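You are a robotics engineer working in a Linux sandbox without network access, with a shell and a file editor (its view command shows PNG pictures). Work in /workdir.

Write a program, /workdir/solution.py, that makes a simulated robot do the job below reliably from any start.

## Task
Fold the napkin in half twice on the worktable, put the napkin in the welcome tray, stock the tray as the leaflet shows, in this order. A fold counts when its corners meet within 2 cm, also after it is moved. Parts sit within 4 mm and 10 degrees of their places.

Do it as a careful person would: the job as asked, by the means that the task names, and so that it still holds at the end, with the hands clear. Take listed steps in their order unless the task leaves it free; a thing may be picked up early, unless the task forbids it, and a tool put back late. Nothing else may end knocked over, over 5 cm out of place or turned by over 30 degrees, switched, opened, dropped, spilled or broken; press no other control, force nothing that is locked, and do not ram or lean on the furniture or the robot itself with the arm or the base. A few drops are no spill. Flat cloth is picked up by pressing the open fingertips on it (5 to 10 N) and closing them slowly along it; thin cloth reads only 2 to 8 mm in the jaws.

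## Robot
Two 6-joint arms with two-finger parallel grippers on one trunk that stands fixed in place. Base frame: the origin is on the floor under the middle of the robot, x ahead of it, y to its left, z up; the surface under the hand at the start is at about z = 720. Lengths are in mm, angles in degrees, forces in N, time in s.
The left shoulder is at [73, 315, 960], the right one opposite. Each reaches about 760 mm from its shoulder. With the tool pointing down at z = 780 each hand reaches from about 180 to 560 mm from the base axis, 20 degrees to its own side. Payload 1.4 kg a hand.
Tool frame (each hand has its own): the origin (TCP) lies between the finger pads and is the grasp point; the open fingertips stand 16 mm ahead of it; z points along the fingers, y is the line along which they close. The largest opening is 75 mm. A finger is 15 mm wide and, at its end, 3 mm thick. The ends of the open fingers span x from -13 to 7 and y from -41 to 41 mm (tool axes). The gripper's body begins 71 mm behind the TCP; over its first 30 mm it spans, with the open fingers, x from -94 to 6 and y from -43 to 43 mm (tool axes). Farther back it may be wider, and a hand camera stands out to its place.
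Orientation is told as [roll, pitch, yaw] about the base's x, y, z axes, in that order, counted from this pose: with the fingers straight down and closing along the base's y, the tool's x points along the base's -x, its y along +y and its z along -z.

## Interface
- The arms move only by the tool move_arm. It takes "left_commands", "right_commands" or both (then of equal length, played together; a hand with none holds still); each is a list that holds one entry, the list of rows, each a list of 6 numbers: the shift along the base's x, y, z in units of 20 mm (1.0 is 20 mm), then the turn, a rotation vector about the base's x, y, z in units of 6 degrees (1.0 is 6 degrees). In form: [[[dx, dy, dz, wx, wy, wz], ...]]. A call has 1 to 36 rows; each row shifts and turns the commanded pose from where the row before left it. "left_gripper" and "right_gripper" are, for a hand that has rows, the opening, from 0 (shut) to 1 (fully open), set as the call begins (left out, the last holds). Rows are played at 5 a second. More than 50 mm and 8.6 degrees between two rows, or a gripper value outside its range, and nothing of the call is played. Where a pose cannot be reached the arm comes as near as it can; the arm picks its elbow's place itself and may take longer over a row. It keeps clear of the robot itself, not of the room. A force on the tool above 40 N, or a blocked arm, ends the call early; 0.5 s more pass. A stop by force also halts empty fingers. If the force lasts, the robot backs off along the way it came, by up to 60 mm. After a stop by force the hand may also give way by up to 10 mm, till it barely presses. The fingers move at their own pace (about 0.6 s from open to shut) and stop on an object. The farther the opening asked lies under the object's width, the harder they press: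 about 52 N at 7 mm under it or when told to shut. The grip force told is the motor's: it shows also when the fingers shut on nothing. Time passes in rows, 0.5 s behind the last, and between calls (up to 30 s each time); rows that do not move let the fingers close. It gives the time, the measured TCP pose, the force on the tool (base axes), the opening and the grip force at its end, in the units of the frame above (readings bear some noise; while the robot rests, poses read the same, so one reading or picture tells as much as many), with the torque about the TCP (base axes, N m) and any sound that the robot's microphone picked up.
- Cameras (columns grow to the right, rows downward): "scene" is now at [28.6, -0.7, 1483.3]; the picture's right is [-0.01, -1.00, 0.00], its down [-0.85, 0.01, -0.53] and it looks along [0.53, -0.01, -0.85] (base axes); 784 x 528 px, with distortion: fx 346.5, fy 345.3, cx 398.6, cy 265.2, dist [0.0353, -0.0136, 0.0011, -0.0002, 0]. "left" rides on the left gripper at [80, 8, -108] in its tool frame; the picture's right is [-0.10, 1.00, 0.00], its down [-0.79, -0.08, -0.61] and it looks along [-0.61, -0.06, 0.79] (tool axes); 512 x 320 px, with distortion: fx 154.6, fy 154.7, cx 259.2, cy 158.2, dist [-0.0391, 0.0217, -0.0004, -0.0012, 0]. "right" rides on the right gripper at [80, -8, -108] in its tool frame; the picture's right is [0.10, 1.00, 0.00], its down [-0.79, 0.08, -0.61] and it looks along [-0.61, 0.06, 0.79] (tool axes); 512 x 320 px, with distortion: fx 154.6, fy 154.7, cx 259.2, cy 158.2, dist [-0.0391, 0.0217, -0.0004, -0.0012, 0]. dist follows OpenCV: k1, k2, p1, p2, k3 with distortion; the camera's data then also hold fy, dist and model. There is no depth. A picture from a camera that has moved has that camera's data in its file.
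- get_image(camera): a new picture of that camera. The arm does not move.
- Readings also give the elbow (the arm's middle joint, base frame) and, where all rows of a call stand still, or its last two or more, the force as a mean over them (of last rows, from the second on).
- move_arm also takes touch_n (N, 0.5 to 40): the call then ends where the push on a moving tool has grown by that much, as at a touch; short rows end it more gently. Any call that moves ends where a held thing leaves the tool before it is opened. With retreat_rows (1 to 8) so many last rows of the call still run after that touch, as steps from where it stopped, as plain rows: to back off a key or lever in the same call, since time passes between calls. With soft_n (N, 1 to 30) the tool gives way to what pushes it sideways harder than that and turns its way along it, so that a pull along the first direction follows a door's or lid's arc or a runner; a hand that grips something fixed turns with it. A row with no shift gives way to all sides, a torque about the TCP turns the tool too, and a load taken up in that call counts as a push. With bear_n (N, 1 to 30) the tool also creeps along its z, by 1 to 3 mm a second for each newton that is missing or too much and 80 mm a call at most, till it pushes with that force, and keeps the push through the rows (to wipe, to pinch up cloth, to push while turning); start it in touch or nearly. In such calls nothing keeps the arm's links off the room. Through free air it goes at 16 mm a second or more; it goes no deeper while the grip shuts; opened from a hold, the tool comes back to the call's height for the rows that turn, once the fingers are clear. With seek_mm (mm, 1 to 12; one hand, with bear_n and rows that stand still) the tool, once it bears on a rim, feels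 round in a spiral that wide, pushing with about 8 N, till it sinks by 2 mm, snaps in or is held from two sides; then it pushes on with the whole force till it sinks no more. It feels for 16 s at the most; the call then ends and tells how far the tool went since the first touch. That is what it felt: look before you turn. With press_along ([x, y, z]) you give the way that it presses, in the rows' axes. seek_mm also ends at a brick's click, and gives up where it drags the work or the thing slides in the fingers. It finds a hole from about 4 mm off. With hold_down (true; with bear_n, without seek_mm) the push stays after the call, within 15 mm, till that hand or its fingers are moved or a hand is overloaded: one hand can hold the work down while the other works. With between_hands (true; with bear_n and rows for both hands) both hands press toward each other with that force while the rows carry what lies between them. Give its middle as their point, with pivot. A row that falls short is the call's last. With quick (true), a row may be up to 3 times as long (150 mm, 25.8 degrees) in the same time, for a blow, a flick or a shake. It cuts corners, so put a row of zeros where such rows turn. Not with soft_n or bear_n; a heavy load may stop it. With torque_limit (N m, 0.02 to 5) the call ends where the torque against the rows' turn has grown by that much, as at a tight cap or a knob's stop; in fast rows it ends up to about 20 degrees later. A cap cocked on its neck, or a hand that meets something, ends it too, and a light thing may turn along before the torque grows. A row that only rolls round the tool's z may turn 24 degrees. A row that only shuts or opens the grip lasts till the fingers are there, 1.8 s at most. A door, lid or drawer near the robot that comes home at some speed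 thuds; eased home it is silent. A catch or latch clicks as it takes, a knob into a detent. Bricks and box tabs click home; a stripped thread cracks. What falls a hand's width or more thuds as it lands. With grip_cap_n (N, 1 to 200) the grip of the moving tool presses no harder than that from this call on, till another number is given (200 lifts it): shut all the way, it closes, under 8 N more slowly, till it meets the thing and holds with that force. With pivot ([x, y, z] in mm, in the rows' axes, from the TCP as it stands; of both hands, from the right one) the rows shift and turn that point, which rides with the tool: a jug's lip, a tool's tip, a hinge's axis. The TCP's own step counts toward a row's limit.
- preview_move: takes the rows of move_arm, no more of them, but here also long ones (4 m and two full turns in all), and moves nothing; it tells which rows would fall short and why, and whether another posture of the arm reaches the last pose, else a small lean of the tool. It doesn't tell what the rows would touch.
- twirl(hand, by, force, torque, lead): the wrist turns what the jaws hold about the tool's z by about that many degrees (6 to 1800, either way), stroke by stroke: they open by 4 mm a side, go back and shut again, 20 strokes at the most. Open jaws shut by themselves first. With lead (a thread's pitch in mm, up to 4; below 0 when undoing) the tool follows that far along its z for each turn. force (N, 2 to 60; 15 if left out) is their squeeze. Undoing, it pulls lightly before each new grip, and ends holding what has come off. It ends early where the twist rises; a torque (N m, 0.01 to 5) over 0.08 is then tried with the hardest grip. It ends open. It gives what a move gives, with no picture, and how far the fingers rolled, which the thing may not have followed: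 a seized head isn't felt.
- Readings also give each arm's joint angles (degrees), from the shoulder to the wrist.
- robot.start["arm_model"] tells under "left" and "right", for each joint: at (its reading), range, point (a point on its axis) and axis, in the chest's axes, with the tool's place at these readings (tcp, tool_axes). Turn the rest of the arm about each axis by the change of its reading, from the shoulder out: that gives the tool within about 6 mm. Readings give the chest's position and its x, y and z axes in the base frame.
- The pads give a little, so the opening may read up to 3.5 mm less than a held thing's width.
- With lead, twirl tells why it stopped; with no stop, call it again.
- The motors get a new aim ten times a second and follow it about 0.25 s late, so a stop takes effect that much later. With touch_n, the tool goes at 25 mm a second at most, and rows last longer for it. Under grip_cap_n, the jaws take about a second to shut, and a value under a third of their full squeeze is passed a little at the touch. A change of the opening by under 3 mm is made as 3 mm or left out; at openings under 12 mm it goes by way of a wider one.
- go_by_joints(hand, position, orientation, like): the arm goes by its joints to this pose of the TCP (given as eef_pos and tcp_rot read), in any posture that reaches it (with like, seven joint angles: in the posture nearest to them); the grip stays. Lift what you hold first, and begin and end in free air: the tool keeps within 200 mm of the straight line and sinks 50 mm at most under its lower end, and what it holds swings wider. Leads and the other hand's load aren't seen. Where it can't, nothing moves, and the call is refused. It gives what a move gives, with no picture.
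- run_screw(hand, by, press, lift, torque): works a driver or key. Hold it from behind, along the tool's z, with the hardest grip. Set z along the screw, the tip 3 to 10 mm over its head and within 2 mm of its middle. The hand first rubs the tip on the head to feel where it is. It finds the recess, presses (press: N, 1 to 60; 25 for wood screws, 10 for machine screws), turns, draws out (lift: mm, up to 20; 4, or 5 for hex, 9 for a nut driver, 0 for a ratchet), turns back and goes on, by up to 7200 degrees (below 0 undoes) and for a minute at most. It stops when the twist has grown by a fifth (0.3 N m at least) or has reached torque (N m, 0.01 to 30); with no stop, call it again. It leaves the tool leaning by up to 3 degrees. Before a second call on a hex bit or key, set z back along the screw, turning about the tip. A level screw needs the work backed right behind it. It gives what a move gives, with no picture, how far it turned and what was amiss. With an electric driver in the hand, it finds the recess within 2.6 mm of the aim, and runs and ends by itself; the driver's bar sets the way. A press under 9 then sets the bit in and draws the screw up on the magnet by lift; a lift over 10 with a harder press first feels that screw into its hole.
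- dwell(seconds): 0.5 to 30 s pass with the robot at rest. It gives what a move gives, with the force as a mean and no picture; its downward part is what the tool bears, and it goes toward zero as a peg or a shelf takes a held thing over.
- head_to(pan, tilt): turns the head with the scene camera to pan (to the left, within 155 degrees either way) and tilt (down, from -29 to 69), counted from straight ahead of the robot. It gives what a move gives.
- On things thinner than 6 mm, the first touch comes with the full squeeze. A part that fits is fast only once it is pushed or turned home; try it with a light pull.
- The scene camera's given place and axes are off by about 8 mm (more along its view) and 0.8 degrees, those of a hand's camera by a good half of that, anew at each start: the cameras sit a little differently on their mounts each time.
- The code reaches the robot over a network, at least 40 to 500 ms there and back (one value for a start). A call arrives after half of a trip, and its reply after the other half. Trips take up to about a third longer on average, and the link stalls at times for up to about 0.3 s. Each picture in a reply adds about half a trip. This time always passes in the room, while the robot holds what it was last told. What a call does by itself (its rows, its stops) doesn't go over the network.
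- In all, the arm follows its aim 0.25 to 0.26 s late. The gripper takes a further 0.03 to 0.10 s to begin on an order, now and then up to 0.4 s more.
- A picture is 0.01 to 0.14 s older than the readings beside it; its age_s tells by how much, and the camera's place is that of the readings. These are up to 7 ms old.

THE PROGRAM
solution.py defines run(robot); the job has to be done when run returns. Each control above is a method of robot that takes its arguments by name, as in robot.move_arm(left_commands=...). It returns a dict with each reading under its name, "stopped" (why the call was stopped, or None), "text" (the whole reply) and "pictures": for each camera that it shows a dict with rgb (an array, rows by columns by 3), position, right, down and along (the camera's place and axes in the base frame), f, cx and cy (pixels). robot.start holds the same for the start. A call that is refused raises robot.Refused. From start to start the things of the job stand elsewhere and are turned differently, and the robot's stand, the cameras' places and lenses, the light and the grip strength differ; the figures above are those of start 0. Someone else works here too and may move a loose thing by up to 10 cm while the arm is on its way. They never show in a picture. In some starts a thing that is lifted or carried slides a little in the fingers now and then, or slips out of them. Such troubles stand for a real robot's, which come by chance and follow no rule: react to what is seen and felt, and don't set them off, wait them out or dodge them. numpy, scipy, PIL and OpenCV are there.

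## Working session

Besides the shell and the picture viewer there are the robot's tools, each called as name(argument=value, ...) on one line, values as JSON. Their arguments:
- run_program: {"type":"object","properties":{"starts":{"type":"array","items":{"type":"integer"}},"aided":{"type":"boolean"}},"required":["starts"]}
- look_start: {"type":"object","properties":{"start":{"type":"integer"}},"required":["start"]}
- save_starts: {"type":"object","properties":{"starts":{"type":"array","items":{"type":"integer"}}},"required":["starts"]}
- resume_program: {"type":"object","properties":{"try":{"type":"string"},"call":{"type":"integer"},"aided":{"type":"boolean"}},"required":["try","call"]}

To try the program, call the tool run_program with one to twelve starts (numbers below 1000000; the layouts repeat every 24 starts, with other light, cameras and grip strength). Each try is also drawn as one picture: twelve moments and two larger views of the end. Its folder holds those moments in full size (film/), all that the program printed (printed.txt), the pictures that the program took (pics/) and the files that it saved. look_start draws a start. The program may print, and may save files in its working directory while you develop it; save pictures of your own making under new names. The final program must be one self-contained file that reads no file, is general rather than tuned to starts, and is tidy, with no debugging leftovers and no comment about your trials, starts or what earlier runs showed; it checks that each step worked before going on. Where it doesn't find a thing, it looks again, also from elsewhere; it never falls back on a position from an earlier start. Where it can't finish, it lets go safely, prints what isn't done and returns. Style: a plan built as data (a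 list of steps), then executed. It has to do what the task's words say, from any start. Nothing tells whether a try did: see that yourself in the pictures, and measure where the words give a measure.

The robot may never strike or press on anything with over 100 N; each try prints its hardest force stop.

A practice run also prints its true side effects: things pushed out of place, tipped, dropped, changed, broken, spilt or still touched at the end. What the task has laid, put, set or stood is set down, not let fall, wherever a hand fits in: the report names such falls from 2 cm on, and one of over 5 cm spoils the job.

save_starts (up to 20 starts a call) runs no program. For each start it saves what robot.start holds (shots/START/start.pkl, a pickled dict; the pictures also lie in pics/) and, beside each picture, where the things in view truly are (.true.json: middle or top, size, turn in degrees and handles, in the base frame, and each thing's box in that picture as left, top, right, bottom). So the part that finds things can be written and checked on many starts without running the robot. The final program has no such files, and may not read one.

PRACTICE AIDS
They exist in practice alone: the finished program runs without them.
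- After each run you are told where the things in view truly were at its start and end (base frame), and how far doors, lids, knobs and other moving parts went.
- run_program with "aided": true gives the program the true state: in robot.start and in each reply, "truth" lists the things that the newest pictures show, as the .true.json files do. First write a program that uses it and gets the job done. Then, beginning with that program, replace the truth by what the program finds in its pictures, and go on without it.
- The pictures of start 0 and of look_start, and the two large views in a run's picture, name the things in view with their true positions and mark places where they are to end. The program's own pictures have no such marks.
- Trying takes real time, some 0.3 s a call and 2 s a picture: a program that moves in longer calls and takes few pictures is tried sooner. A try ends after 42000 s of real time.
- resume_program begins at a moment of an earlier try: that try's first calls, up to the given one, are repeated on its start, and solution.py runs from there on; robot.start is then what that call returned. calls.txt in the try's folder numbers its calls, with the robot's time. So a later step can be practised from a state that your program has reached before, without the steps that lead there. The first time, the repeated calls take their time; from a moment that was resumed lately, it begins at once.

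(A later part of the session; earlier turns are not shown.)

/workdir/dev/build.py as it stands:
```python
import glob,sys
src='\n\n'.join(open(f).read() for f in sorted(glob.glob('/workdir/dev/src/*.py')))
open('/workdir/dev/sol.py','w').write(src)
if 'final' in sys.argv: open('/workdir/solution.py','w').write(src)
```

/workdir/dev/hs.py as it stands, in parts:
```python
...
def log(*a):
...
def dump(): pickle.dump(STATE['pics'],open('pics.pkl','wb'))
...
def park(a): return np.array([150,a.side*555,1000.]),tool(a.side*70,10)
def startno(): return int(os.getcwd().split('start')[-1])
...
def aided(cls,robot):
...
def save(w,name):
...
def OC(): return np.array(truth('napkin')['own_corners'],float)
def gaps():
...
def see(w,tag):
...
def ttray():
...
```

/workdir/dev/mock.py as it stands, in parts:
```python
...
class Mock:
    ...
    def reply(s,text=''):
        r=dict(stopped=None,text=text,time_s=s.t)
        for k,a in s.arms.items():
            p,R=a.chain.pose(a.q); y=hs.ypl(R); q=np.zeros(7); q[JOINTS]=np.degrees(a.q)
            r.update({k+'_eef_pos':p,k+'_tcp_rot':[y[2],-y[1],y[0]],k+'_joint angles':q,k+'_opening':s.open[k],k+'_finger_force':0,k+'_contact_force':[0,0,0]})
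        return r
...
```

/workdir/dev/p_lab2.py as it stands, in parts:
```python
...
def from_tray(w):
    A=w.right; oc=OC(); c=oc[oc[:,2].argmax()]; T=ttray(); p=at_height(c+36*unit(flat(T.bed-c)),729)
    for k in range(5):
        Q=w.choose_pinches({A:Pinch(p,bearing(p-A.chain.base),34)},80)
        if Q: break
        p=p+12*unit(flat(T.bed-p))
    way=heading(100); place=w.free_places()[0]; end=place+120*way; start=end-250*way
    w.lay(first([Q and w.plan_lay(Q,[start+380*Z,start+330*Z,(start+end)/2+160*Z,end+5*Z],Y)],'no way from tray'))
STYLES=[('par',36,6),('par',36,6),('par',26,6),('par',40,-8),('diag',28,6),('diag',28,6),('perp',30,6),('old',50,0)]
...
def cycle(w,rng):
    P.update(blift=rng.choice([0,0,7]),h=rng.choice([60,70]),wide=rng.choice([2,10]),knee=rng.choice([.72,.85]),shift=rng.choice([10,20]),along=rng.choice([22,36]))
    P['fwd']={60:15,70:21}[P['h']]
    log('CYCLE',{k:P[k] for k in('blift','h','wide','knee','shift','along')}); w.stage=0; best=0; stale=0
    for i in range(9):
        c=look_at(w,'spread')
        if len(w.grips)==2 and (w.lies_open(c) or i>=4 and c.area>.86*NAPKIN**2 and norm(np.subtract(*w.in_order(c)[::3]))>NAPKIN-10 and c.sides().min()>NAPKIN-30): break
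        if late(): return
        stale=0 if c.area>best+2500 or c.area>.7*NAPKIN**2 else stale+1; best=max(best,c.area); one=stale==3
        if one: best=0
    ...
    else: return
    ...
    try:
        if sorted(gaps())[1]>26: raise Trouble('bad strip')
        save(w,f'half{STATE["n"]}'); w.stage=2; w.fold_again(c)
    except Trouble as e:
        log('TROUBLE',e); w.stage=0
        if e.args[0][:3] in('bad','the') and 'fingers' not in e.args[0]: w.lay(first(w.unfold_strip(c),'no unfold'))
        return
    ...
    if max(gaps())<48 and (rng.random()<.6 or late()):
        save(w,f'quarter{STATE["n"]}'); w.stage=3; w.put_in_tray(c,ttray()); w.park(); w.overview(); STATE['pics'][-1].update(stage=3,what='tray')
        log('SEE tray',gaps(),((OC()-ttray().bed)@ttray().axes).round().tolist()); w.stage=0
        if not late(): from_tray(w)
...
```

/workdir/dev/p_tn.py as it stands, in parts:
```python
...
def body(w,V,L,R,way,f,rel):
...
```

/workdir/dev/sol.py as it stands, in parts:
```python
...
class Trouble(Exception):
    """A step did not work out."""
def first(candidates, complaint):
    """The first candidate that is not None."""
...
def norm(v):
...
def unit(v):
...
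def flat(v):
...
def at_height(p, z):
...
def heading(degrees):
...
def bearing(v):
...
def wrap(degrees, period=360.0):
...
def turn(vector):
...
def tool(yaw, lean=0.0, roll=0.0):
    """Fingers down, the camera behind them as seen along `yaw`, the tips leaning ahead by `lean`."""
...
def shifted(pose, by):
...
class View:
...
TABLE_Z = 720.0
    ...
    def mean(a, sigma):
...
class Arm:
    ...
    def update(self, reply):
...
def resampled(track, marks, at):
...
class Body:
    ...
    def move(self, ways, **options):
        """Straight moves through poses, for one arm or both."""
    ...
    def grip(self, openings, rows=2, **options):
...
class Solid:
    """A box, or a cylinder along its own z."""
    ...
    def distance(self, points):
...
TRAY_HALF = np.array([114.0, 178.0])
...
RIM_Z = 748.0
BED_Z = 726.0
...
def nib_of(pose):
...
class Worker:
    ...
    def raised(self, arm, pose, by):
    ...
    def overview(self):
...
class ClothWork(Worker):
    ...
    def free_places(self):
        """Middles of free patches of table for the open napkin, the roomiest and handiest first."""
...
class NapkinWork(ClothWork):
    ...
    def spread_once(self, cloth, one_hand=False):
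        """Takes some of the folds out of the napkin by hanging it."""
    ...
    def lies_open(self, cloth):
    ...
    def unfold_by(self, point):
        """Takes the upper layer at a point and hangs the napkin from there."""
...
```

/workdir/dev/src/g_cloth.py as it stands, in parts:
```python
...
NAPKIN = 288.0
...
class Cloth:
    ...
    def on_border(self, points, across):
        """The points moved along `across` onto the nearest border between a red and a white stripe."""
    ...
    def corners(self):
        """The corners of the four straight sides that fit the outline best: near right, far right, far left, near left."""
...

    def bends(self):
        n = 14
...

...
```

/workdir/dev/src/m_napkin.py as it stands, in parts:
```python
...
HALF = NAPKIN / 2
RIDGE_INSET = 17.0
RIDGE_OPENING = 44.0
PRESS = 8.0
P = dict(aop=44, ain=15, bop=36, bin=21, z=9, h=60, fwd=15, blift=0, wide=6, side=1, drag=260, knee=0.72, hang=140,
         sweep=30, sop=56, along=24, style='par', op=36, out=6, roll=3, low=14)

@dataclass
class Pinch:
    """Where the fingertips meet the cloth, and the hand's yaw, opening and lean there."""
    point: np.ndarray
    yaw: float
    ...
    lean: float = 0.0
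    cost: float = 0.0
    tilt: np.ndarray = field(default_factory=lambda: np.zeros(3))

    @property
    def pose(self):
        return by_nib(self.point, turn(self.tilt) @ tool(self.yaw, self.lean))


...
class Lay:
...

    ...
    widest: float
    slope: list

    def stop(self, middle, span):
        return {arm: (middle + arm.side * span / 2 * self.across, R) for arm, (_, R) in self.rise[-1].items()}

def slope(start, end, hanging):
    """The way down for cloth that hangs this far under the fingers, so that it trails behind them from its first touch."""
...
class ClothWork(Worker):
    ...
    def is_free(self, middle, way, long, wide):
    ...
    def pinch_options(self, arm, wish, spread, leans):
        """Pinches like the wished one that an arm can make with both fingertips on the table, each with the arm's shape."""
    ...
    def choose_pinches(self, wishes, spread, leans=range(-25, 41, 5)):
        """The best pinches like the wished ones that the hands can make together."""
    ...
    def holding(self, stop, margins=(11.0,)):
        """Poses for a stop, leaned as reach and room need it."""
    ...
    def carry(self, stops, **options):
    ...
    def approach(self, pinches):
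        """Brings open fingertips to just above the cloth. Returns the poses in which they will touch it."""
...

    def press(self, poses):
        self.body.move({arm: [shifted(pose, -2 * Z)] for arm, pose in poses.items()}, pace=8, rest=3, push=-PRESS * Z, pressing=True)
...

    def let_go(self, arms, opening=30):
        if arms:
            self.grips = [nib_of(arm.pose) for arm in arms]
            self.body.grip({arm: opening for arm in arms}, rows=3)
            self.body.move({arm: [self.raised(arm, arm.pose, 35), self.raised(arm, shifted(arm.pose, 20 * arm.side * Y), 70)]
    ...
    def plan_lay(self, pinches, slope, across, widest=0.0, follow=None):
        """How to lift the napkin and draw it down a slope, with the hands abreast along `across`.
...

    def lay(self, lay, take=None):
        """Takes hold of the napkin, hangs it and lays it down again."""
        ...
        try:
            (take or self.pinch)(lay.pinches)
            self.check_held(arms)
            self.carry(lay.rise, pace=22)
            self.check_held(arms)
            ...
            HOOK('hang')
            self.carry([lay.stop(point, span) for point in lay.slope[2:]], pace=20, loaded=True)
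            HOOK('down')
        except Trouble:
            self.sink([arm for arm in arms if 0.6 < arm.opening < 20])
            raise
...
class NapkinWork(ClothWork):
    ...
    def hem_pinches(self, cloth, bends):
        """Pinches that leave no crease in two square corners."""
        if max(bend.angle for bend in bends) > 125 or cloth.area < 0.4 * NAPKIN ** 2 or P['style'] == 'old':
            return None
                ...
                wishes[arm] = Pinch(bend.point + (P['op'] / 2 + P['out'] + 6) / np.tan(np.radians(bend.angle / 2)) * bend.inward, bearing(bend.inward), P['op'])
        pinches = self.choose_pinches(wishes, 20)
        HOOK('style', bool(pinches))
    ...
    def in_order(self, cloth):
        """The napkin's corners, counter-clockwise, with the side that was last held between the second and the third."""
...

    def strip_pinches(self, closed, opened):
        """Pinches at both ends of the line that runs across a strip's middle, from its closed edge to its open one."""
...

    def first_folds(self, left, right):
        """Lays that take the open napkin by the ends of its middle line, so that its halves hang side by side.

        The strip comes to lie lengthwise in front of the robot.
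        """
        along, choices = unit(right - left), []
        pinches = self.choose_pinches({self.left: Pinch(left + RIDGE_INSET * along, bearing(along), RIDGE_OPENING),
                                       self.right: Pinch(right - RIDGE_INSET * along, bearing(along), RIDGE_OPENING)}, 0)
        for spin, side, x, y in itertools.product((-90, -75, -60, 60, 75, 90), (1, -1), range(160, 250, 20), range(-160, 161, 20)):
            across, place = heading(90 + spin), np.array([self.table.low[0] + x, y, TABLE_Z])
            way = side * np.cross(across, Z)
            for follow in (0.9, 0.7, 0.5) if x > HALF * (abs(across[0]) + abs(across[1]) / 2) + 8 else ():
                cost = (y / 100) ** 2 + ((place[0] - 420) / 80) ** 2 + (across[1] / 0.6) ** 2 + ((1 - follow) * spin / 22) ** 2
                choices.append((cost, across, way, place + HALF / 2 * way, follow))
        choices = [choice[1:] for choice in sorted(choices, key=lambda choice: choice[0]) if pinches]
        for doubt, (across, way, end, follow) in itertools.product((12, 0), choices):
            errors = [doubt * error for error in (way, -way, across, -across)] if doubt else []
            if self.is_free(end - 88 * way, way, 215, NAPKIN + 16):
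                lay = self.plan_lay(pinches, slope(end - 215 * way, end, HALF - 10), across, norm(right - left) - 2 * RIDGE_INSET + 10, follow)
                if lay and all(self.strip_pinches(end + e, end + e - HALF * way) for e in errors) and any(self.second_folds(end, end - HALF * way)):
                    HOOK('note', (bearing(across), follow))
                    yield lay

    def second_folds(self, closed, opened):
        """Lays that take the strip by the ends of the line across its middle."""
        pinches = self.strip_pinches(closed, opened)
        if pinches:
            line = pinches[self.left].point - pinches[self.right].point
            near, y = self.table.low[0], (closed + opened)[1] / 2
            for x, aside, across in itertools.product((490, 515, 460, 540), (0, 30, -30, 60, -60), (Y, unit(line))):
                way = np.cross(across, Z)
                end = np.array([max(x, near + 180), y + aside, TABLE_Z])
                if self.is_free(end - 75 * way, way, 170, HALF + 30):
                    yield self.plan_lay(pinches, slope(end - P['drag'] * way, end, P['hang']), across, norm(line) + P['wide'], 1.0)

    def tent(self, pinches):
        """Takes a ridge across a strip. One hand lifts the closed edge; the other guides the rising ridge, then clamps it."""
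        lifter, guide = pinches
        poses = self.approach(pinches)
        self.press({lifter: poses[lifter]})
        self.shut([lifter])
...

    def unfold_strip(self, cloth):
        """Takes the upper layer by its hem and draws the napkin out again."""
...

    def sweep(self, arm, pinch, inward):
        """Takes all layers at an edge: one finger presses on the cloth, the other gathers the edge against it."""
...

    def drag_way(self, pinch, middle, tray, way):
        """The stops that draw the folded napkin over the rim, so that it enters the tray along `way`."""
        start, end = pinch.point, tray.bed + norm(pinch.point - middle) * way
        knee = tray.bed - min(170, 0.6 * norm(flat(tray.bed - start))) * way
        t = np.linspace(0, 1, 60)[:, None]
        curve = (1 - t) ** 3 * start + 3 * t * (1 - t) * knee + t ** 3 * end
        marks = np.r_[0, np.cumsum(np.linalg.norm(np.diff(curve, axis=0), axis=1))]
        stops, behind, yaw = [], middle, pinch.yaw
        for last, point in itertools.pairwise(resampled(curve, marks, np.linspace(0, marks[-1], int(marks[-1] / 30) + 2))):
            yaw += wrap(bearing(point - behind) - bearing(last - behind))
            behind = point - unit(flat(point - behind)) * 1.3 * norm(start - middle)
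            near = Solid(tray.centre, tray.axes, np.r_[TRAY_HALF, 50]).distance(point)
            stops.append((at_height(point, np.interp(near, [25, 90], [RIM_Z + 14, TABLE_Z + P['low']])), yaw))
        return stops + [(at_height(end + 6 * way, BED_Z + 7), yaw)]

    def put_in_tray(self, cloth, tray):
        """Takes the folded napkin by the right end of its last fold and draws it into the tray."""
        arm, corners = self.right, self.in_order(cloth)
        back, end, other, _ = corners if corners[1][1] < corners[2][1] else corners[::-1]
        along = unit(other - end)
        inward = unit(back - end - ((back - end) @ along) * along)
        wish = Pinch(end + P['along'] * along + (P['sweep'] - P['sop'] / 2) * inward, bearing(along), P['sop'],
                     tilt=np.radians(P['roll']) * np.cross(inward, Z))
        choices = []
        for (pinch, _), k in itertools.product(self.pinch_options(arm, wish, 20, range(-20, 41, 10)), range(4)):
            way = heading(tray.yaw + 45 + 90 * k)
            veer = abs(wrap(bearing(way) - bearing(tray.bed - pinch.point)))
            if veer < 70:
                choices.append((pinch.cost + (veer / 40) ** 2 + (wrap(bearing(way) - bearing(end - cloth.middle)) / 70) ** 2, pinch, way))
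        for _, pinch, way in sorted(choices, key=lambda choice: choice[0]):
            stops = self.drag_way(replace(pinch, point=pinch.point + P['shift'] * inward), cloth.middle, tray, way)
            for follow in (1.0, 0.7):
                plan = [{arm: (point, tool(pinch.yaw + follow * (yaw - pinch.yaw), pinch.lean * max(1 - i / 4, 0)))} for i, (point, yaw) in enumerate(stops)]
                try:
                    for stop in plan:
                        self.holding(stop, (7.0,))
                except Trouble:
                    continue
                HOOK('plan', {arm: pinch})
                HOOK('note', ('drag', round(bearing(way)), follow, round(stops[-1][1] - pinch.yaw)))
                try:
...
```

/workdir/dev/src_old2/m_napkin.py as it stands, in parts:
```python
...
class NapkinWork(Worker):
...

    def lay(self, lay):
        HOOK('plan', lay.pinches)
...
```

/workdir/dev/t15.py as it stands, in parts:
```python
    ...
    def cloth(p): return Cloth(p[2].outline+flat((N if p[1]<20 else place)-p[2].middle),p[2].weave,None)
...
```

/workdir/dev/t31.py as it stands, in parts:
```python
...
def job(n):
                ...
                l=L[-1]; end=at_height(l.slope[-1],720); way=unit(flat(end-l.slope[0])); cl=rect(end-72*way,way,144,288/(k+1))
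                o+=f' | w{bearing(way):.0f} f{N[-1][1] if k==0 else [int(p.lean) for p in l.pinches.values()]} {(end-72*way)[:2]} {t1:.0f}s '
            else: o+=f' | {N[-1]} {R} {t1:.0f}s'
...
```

```bash
cd /workdir/dev; rm -rf src_old4; cp -r src src_old4
python - <<'E'
s=open('src/m_napkin.py').read()
def sub(a,b):
    global s
    assert s.count(a)==1,a; s=s.replace(a,b)
def cut(a,b,new=''):
    global s
    i=s.index(a); j=s.index(b,i) if b else len(s); s=s[:i]+new+s[j:]
cut("RIDGE_OPENING = 44.0","\n\n@dataclass\nclass Pinch","""P = dict(op1=44, f1=8, side1=1, f2=18, op2=70, at=0.47, bias=0, knee=0.72, style='par', op=36, out=6, close=0, unpinch=0, cap=8, low=14,
         close1=0, close2=0)
""")
sub('''    cost: float = 0.0
    tilt: np.ndarray = field(default_factory=lambda: np.zeros(3))
''','''    cost: float = 0.0
    press: float = 8.0
    close: float = 0.0
    squeeze: float = 60.0
''')
sub("turn(self.tilt) @ tool(self.yaw, self.lean)","tool(self.yaw, self.lean)")
sub('''    slope: list

''','''    slope: list
    roll: np.ndarray = field(default_factory=lambda: np.zeros(3))

''')
sub('''    def stop(self, middle, span):
        return {arm: (middle + arm.side * span / 2 * self.across, R) for''','''    def stop(self, middle, span, rolled=0.0):
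        return {arm: (middle + arm.side * span / 2 * self.across, turn(rolled * self.roll) @ R) for''')
cut("    def press(self, poses):","    def let_go(",'''    def pinch(self, pinches, lift=25.0):
        """Presses open fingertips on the cloth, shuts them and lifts. A light press takes the upper layer, a firm one all."""
        poses, like = self.approach(pinches), next(iter(pinches.values()))
        self.body.move({arm: [shifted(pose, -2 * Z)] for arm, pose in poses.items()}, pace=8, rest=3, push=-like.press * Z, pressing=True)
        HOOK('pressed', poses)
        if self.body.grip({arm: like.close for arm in poses}, rows=9, grip_cap_n=like.squeeze)['stopped']:
            raise Trouble('the fingers jammed on the table')
        HOOK('shut')
        self.body.move({arm: [self.raised(arm, pose, lift)] for arm, pose in poses.items()}, pace=15)
        HOOK('lifted')
        self.check_held(poses)

    @staticmethod
    def holds_cloth(arm):
        return 0.6 < arm.opening < 20 and arm.squeeze > 2

    def check_held(self, arms):
        if not all(map(self.holds_cloth, arms)):
            raise Trouble('the napkin is not in the fingers')

    def unpinch(self, arms, way, opening):
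        poses = {arm: shifted(arm.pose, (TABLE_Z - nib_of(arm.pose)[2]) * Z) for arm in arms}
        self.body.move({arm: [pose] for arm, pose in poses.items()}, pace=8, rest=2, push=-5 * Z, pressing=True)
        for o in np.arange(12, opening + 6, 10):
            self.body.move({arm: [shifted((at_height(pose[0], arm.pose[0][2]), pose[1]), o / 2 * way)] for arm, pose in poses.items()},
                           pace=6, pressing=True, grips={arm: o for arm in arms})

''')
sub("self.body.grip({arm: opening for arm in arms}, rows=3)","self.body.grip({arm: max(opening, arm.opening) for arm in arms}, rows=3)")
sub("    def lay(self, lay, take=None):","    def lay(self, lay):")
sub('''            (take or self.pinch)(lay.pinches)
            self.check_held(arms)
''','''            self.pinch(lay.pinches)
''')
sub('''            self.carry([lay.stop(point, span) for point in lay.slope[2:]], pace=20, loaded=True)
            HOOK('down')
''','''            self.carry([lay.stop(point, span, t) for point, t in zip(lay.slope[2:], (0.3, 0.9, 1) if lay.roll.any() else (0, 0, 0))], pace=20, loaded=True)
            HOOK('down')
            if P['unpinch'] and lay.pinches[arms[0]].opening == P['op']:
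                self.unpinch(arms, unit(flat(lay.slope[-1] - lay.slope[0])), P['op'])
''')
sub("[arm for arm in arms if 0.6 < arm.opening < 20]","[arm for arm in arms if self.holds_cloth(arm)]")
cut("        if max(bend.angle for bend in bends) > 125","        pinches = self.choose_pinches(wishes, 20)",'''        if max(bend.angle for bend in bends) > 120 or cloth.area < 0.6 * NAPKIN ** 2:
            return None
        wishes = {}
        for arm, bend, other in zip(self.arms, bends, bends[::-1]):
            along = unit(other.point - bend.point)
            inward = np.cross(Z, along) * np.sign(np.cross(Z, along) @ (cloth.middle - bend.point))
            slant = max(1 / np.tan(np.radians(bend.angle)), 0)
            depth = P['op'] / 2 + P['out']
            point = bend.point + (RIDGE_INSET + slant * (depth + P['op'] / 3)) * along + depth * inward
            wishes[arm] = Pinch(point, bearing(along), P['op'], close=P['close'])
''')
cut("    def strip_pinches(","    def unfold_strip(",'''    def first_folds(self, left, right):
        """Lays that take the open napkin by the ends of its middle line, so that its halves hang side by side."""
        along, choices = unit(right - left), []
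        pinches = self.choose_pinches({arm: Pinch(end + RIDGE_INSET * way, bearing(along), P['op1'], press=P['f1'], close=P['close1'])
                                       for arm, end, way in zip(self.arms, (left, right), (along, -along))}, 0)
        for spin, side, x, y in itertools.product(range(-40, 41, 10), (1, -1), range(110, 250, 20), range(-160, 161, 20)):
            across, place = heading(bearing(-along) + spin), np.array([self.table.low[0] + x, y, TABLE_Z])
            if pinches and x > HALF * (abs(across[0]) + abs(across[1]) / 2) + 20:
                cost = (y / 100) ** 2 + ((place[0] - 410) / 80) ** 2 + (spin / 15) ** 2 + (across[0] / 0.4) ** 2 + 3 * (side != P['side1'])
                choices.append((cost, across, side * np.cross(across, Z), place))
        for _, across, way, place in sorted(choices, key=lambda choice: choice[0]):
            end = place + HALF / 2 * way
            if self.is_free(end - 88 * way, way, 215, NAPKIN + 16) and any(self.second_folds(place, across)):
                yield self.plan_lay(pinches, slope(end - 215 * way, end, HALF - 10), across, norm(right - left) - 2 * RIDGE_INSET + 10, 1.0)

    def second_folds(self, middle, along):
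        """Lays that take a strip by its middle, so that its halves hang side by side, and lay it down with the fold towards the tray."""
        way = -along * np.sign(along[1])
        for arm in self.arms[::-1]:
            wish = Pinch(middle - P['bias'] * way, bearing(np.cross(Z, way)), P['op2'], press=P['f2'], close=P['close2'])
            pinches = self.choose_pinches({arm: wish}, 0, range(10, 41, 5))
            for ahead in (70, 40, 100) if pinches else ():
                end = middle + ahead * way
                end[0] = max(end[0], self.table.low[0] + 115)
                lay = self.plan_lay(pinches, slope(end - 215 * way, end, HALF - 10), Y, follow=1.0)
                if lay:
                    yield replace(lay, roll=np.radians(25) * np.cross(Z, way))

    def fold_once(self, cloth):
        a, b, c, d = self.in_order(cloth)
        ends = cloth.on_border([a + HALF * unit(b - a), d + HALF * unit(c - d)], unit(b - a + c - d))
        self.lay(first(self.first_folds(*sorted(ends, key=lambda end: -end[1])), 'there is no room to fold the napkin'))

    def fold_again(self, cloth):
        a, b, c, d = self.in_order(cloth)
        along = unit(c - b + d - a)
        rough = (b + c) / 2 + P['at'] * (a + d - b - c) / 2
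        middle, = cloth.on_border([rough], along)
        HOOK('note', ('snap', round((middle - rough) @ along, 1)))
        self.lay(first(self.second_folds(middle, along), 'there is no room to fold the napkin again'))

''')
cut("    def sweep(self","    def drag_way(")
cut("    def drag_way(",None,'''    def drag_way(self, pinch, middle, tray, way):
        """The stops that draw the folded napkin over the rim, so that it enters the tray along `way`."""
        start, end = pinch.point, tray.bed + 52 * way
        knee = tray.bed - min(190, 0.6 * norm(flat(tray.bed - start))) * way
        t = np.linspace(0, 1, 60)[:, None]
        curve = (1 - t) ** 3 * start + 3 * t * (1 - t) * knee + t ** 3 * end
        marks = np.r_[0, np.cumsum(np.linalg.norm(np.diff(curve, axis=0), axis=1))]
        stops, behind, yaw = [], middle, pinch.yaw
        for last, point in itertools.pairwise(resampled(curve, marks, np.linspace(0, marks[-1], int(marks[-1] / 30) + 2))):
            yaw += wrap(bearing(point - behind) - bearing(last - behind))
            behind = point - unit(flat(point - behind)) * 1.3 * norm(start - middle)
            near = Solid(tray.centre, tray.axes, np.r_[TRAY_HALF, 50]).distance(point)
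            stops.append((at_height(point, np.interp(near, [25, 90], [RIM_Z + 14, TABLE_Z + P['low']])), yaw))
        return stops + [(at_height(end + 6 * way, BED_Z + 8), yaw)]

    def put_in_tray(self, cloth, tray):
        """Takes the folded napkin by the middle of its last fold and draws it into the tray."""
        arm, (a, b, c, d) = self.right, self.in_order(cloth)
        along = unit(c - b)
        inward = np.cross(Z, along)
        wish = Pinch((b + c) / 2 + 8 * inward, bearing(along), 48, press=12, squeeze=P['cap'])
        choices = []
        for (pinch, _), k in itertools.product(self.pinch_options(arm, wish, 10, range(0, 41, 5)), range(4)):
            way = heading(tray.yaw + 90 * k)
            veer = abs(wrap(bearing(way) - bearing(tray.bed - pinch.point)))
            if veer < 75:
                choices.append((pinch.cost + (veer / 40) ** 2 + (wrap(bearing(way) - bearing(-inward)) / 70) ** 2, pinch, way))
        for _, pinch, way in sorted(choices, key=lambda choice: choice[0]):
            stops = self.drag_way(pinch, cloth.middle, tray, way)
            for follow, roll in itertools.product((1.0, 0.7), (20, 0)):
                plan = [{arm: (point, turn(np.radians(roll) * max(0, (i + 4 - len(stops)) / 3) * np.cross(Z, way))
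                               @ tool(pinch.yaw + follow * (yaw - pinch.yaw), pinch.lean * max(1 - i / 4, 0)))}
                        for i, (point, yaw) in enumerate(stops)]
                try:
                    for stop in plan:
                        self.holding(stop, (7.0,))
                except Trouble:
                    continue
                HOOK('plan', {arm: pinch})
                HOOK('note', ('drag', round(bearing(way)), follow, roll, round(stops[-1][1] - pinch.yaw)))
                try:
                    self.pinch({arm: pinch}, P['low'])
                    self.carry(plan[:len(plan) // 3], pace=14, loaded=True)
                    HOOK('hang')
                    self.carry(plan[len(plan) // 3:], pace=14, loaded=True)
                    HOOK('down')
                finally:
                    self.let_go([arm], 26)
                return
        raise Trouble('the tray is out of reach')

HOOK=lambda *a: None
''')
open('src/m_napkin.py','w').write(s)
s=open('src/g_cloth.py').read()
sub('''    def bends(self):''','''    def bluntness(self):
        """How far the outline stays from each corner."""
        return np.linalg.norm(self.corners()[:, None] - self.outline, axis=-1).min(1)

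    def bends(self):''')
open('src/g_cloth.py','w').write(s)
s=open('mock.py').read()
sub("k+'_finger_force':0","k+'_finger_force':20"); open('mock.py','w').write(s)
s=open('t31.py').read()
sub("f{N[-1][1] if k==0 else [int(p.lean) for p in l.pinches.values()]}","{[(a.name[0],int(p.lean)) for a,p in l.pinches.items()]}"); open('t31.py','w').write(s)
E
python build.py; time python t31.py $(seq 0 23) | cut -c1-260
```

```text
0 c [428.  46.] | w3 [('l' 5) ('r' 5)] [410.  20.] 0s  | w-87 [('r' 10)] [414.  29.] 0s  | ('drag' -104 1.0 20 -7) [-5.  3. 20.] 0s
1 c [428. -58.] | w-3 [('l' 5) ('r' 5)] [410. -20.] 0s  | w-93 [('r' 10)] [415. -11.] 0s  | ('drag' -90 1.0 20 4) [ 1.  0. 20.] 0s
2 c [478.  76.] | w3 [('l' 5) ('r' 5)] [420.  20.] 0s  | w-87 [('r' 10)] [425.  15.] 0s  | ('drag' -22 1.0 20 56) [ 64.  18. -15.] 0s
3 c [428.   0.] | w-3 [('l' 5) ('r' 5)] [410.   0.] 0s  | w-93 [('r' 10)] [414.  -5.] 0s  | ('drag' -56 1.0 20 34) [34. 18.  3.] 0s
4 c [478. -52.] | w3 [('l' 5) ('r' 5)] [420. -20.] 0s  | w-87 [('r' 10)] [424. -11.] 0s  | ('drag' -114 1.0 20 -18) [-15.   8.  20.] 0s
5 c [428.  34.] | w-3 [('l' 5) ('r' 5)] [410.   0.] 0s  | w-93 [('r' 10)] [414.  -5.] 0s  | ('drag' -90 1.0 20 8) [ 5.  2. 20.] 0s
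6 c [478.  30.] TROUBLE there is no room to fold the napkin 0s
7 c [ 478. -176.] | w-3 [('l' 20) ('r' 0)] [ 420. -140.] 1s  | w-93 [('r' 10)] [ 429. -131.] 0s  | ('drag' -81 1.0 20 12) [15. 24. -7.] 0s
8 c [ 428. -112.] | w3 [('l' 5) ('r' 5)] [410. -80.] 1s  | w-87 [('r' 10)] [414. -71.] 0s  | ('drag' -109 1.0 20 -18) [-15.   6.  18.] 0s
9 c [ 478. -128.] | w-3 [('l' 5) ('r' 5)] [ 420. -140.] 1s  | w-93 [('r' 10)] [ 429. -131.] 0s  | ('drag' -106 1.0 20 -7) [-6. 29.  5.] 0s
10 c [478. -16.] | w3 [('l' 5) ('r' 5)] [420.  -0.] 0s  | w-87 [('r' 10)] [424.   9.] 0s  | ('drag' -97 1.0 20 -4) [ 2. 30.  9.] 0s
11 c [502.  -2.] TROUBLE there is no room to fold the napkin 2s
12 c [478. 124.] | w3 [('l' 5) ('r' 5)] [420. 120.] 1s  | w-87 [('r' 25)] [424. 129.] 0s  | ('drag' -83 1.0 20 5) [ 8.  0. 20.] 0s
13 c [428.  40.] TROUBLE there is no room to fold the napkin 2s
14 c [378.  16.] | w3 [('l' 5) ('r' 5)] [400.   0.] 0s  | w-87 [('r' 10)] [405.  -5.] 0s  | ('drag' -102 1.0 20 -5) [-2. 23. 17.] 0s
15 c [478. -44.] | w-3 [('l' 5) ('r' 5)] [420. -40.] 0s  | w-93 [('r' 10)] [429. -31.] 0s  | ('drag' -94 1.0 20 3) [ 3. 24.  8.] 0s
16 c [378.   0.] | w3 [('l' 5) ('r' 5)] [400.   0.] 0s  | w-87 [('r' 10)] [404.   9.] 0s  | ('drag' -76 1.0 20 12) [18. 21.  6.] 0s
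17 c [428.  92.] | w-3 [('l' 5) ('r' 5)] [410. 100.] 1s  | w-93 [('r' 15)] [415. 109.] 0s  | ('drag' -92 1.0 20 3) [ 0.  1. 20.] 0s
18 c [428.  42.] | w3 [('l' 5) ('r' 5)] [410.   0.] 0s  | w-87 [('r' 10)] [415.  -5.] 0s  | ('drag' -76 1.0 20 10) [13.  8. 14.] 0s
19 c [478. -22.] | w-3 [('l' 5) ('r' 5)] [420. -40.] 0s  | w-93 [('r' 10)] [429. -45.] 0s  | ('drag' -79 1.0 20 16) [15. 22.  5.] 0s
20 c [466. -62.] | w3 [('l' 5) ('r' 5)] [420. -60.] 0s  | w-87 [('r' 10)] [424. -51.] 0s  | ('drag' -93 1.0 20 2) [ 5. 17. 15.] 0s
21 c [428.  94.] | w-3 [('l' 5) ('r' 5)] [410.  60.] 0s  | w-93 [('r' 10)] [414.  55.] 0s  | ('drag' -84 1.0 20 7) [ 4. -1. 20.] 0s
22 c [478. -12.] | w3 [('l' 5) ('r' 5)] [420.  -0.] 0s  | w-87 [('r' 10)] [424.   9.] 0s  | ('drag' -100 1.0 20 -9) [-6.  6. 19.] 0s
23 c [428. -12.] | w-3 [('l' 5) ('r' 5)] [410.   0.] 0s  | w-93 [('r' 10)] [414.  -5.] 0s  | ('drag' -104 1.0 20 -2) [-0. 41.  7.] 0s
real	0m27.351s
user	0m49.034s
sys	0m1.903s
```

```bash
cd /workdir/dev; cat > p_lab3.py <<'E'
import sys; sys.path.insert(0,'/workdir/dev')
from hs import *
import random
def hk(w):
    def hook(tag,a=None):
        if tag=='plan':
            STATE['pics'][-1]['poses']=[p.pose for p in a.values()]; STATE['pics'][-1]['P']=dict(P); STATE['pics'][-1]['pinches']=list(a.values()); log('PLAN',[(p.point.round(),round(p.yaw),p.lean,p.opening) for p in a.values()]); STATE['P']=a; return
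        if tag=='style': return
        if tag=='note': log('NOTE',a); return
        if tag in('pressed','shut','lifted'): log('  ',tag,*[f'{x.name[0]} open {x.opening} sq {x.squeeze} off {nib_of(x.pose)-p.point} F {x.force}' for x,p in STATE['P'].items()]); return
        if w.stage and tag in('hang',): w.overview(); STATE['pics'][-1].update(tag='hang',stage=w.stage); log('HANG',w.stage,gaps(),OC()[:,2]-720)
    sol.HOOK=hook
def look_at(w,tag):
    c=see(w,tag); STATE['pics'][-1].update(stage=w.stage,what=tag,grips=list(w.grips)); return c
def from_tray(w):
    A=w.right; oc=OC(); c=oc[oc[:,2].argmax()]; T=ttray(); p=at_height(c+36*unit(flat(T.bed-c)),729)
    for k in range(5):
        Q=w.choose_pinches({A:Pinch(p,bearing(p-A.chain.base),34,press=5)},80)
        if Q: break
        p=p+12*unit(flat(T.bed-p))
    way=heading(100); place=w.free_places()[0]; end=place+120*way; start=end-250*way
    w.lay(first([Q and w.plan_lay(Q,[start+380*Z,start+330*Z,(start+end)/2+160*Z,end+5*Z],Y)],'no way from tray'))
def late(): return time.time()-STATE['t0']>LIMIT
def cycle(w,rng):
    P.update(op1=rng.choice([44,62]),f1=8,side1=rng.choice([1,1,-1]),close1=rng.choice([0,2]),close2=rng.choice([0,5]),bias=rng.choice([0,0,3]),cap=rng.choice([8,60]),at=rng.choice([.5,.56]))
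    log('CYCLE',{k:P[k] for k in('op1','side1','close1','close2','bias','cap','at')}); w.stage=0; best=0; stale=0
    for i in range(10):
        c=look_at(w,'spread')
        if len(w.grips)==2 and w.lies_open(c) and c.bluntness().max()<14: break
        if late(): return
        stale=0 if c.area>best+2500 or c.area>.7*NAPKIN**2 else stale+1; best=max(best,c.area); one=stale==2
        if one: best=0
        P.update(op=rng.choice([36,38]),close=rng.choice([0,2]),unpinch=rng.choice([0,1])); P['out']={36:6,38:11}[P['op']]
        try: w.spread_once(c,one)
        except Trouble as e: log('TROUBLE',e,[a.opening for a in w.arms])
    else: return
    w.stage=1; w.fold_once(c); c=look_at(w,'fold1')
    if sorted(gaps())[1]>32:
        w.stage=0; w.lay(first(w.unfold_strip(c),'no unfold')); return
    save(w,f'half{STATE["n"]}'); w.stage=2; w.fold_again(c); c=look_at(w,'fold2')
    if max(gaps())<48:
        save(w,f'quarter{STATE["n"]}'); w.stage=3; w.put_in_tray(c,ttray()); w.park(); w.overview(); STATE['pics'][-1].update(stage=3,what='tray')
        log('SEE tray',gaps(),((OC()-ttray().bed)@ttray().axes).round().tolist()); w.stage=0
        if time.time()-STATE['t0']<LIMIT-600: from_tray(w)
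        else: return True
    elif not late():
        w.stage=0; m=OC().mean(0); w.lay(first(w.unfold_by(at_height(m+42*unit(flat(c.middle-m)),723)),'no unfold'))
LIMIT=2500
@guarded
def run(robot):
    w=aided(NapkinWork,robot); hk(w); rng=random.Random(startno())
    while not late():
        try:
            if cycle(w,rng): break
        except Trouble as e: log('TROUBLE',e,traceback.format_exc().split('\n')[-6:-3])
        dump()
E
cp p_lab3.py ../solution.py; python -c "import p_lab3"
```

```text
(no output)
```

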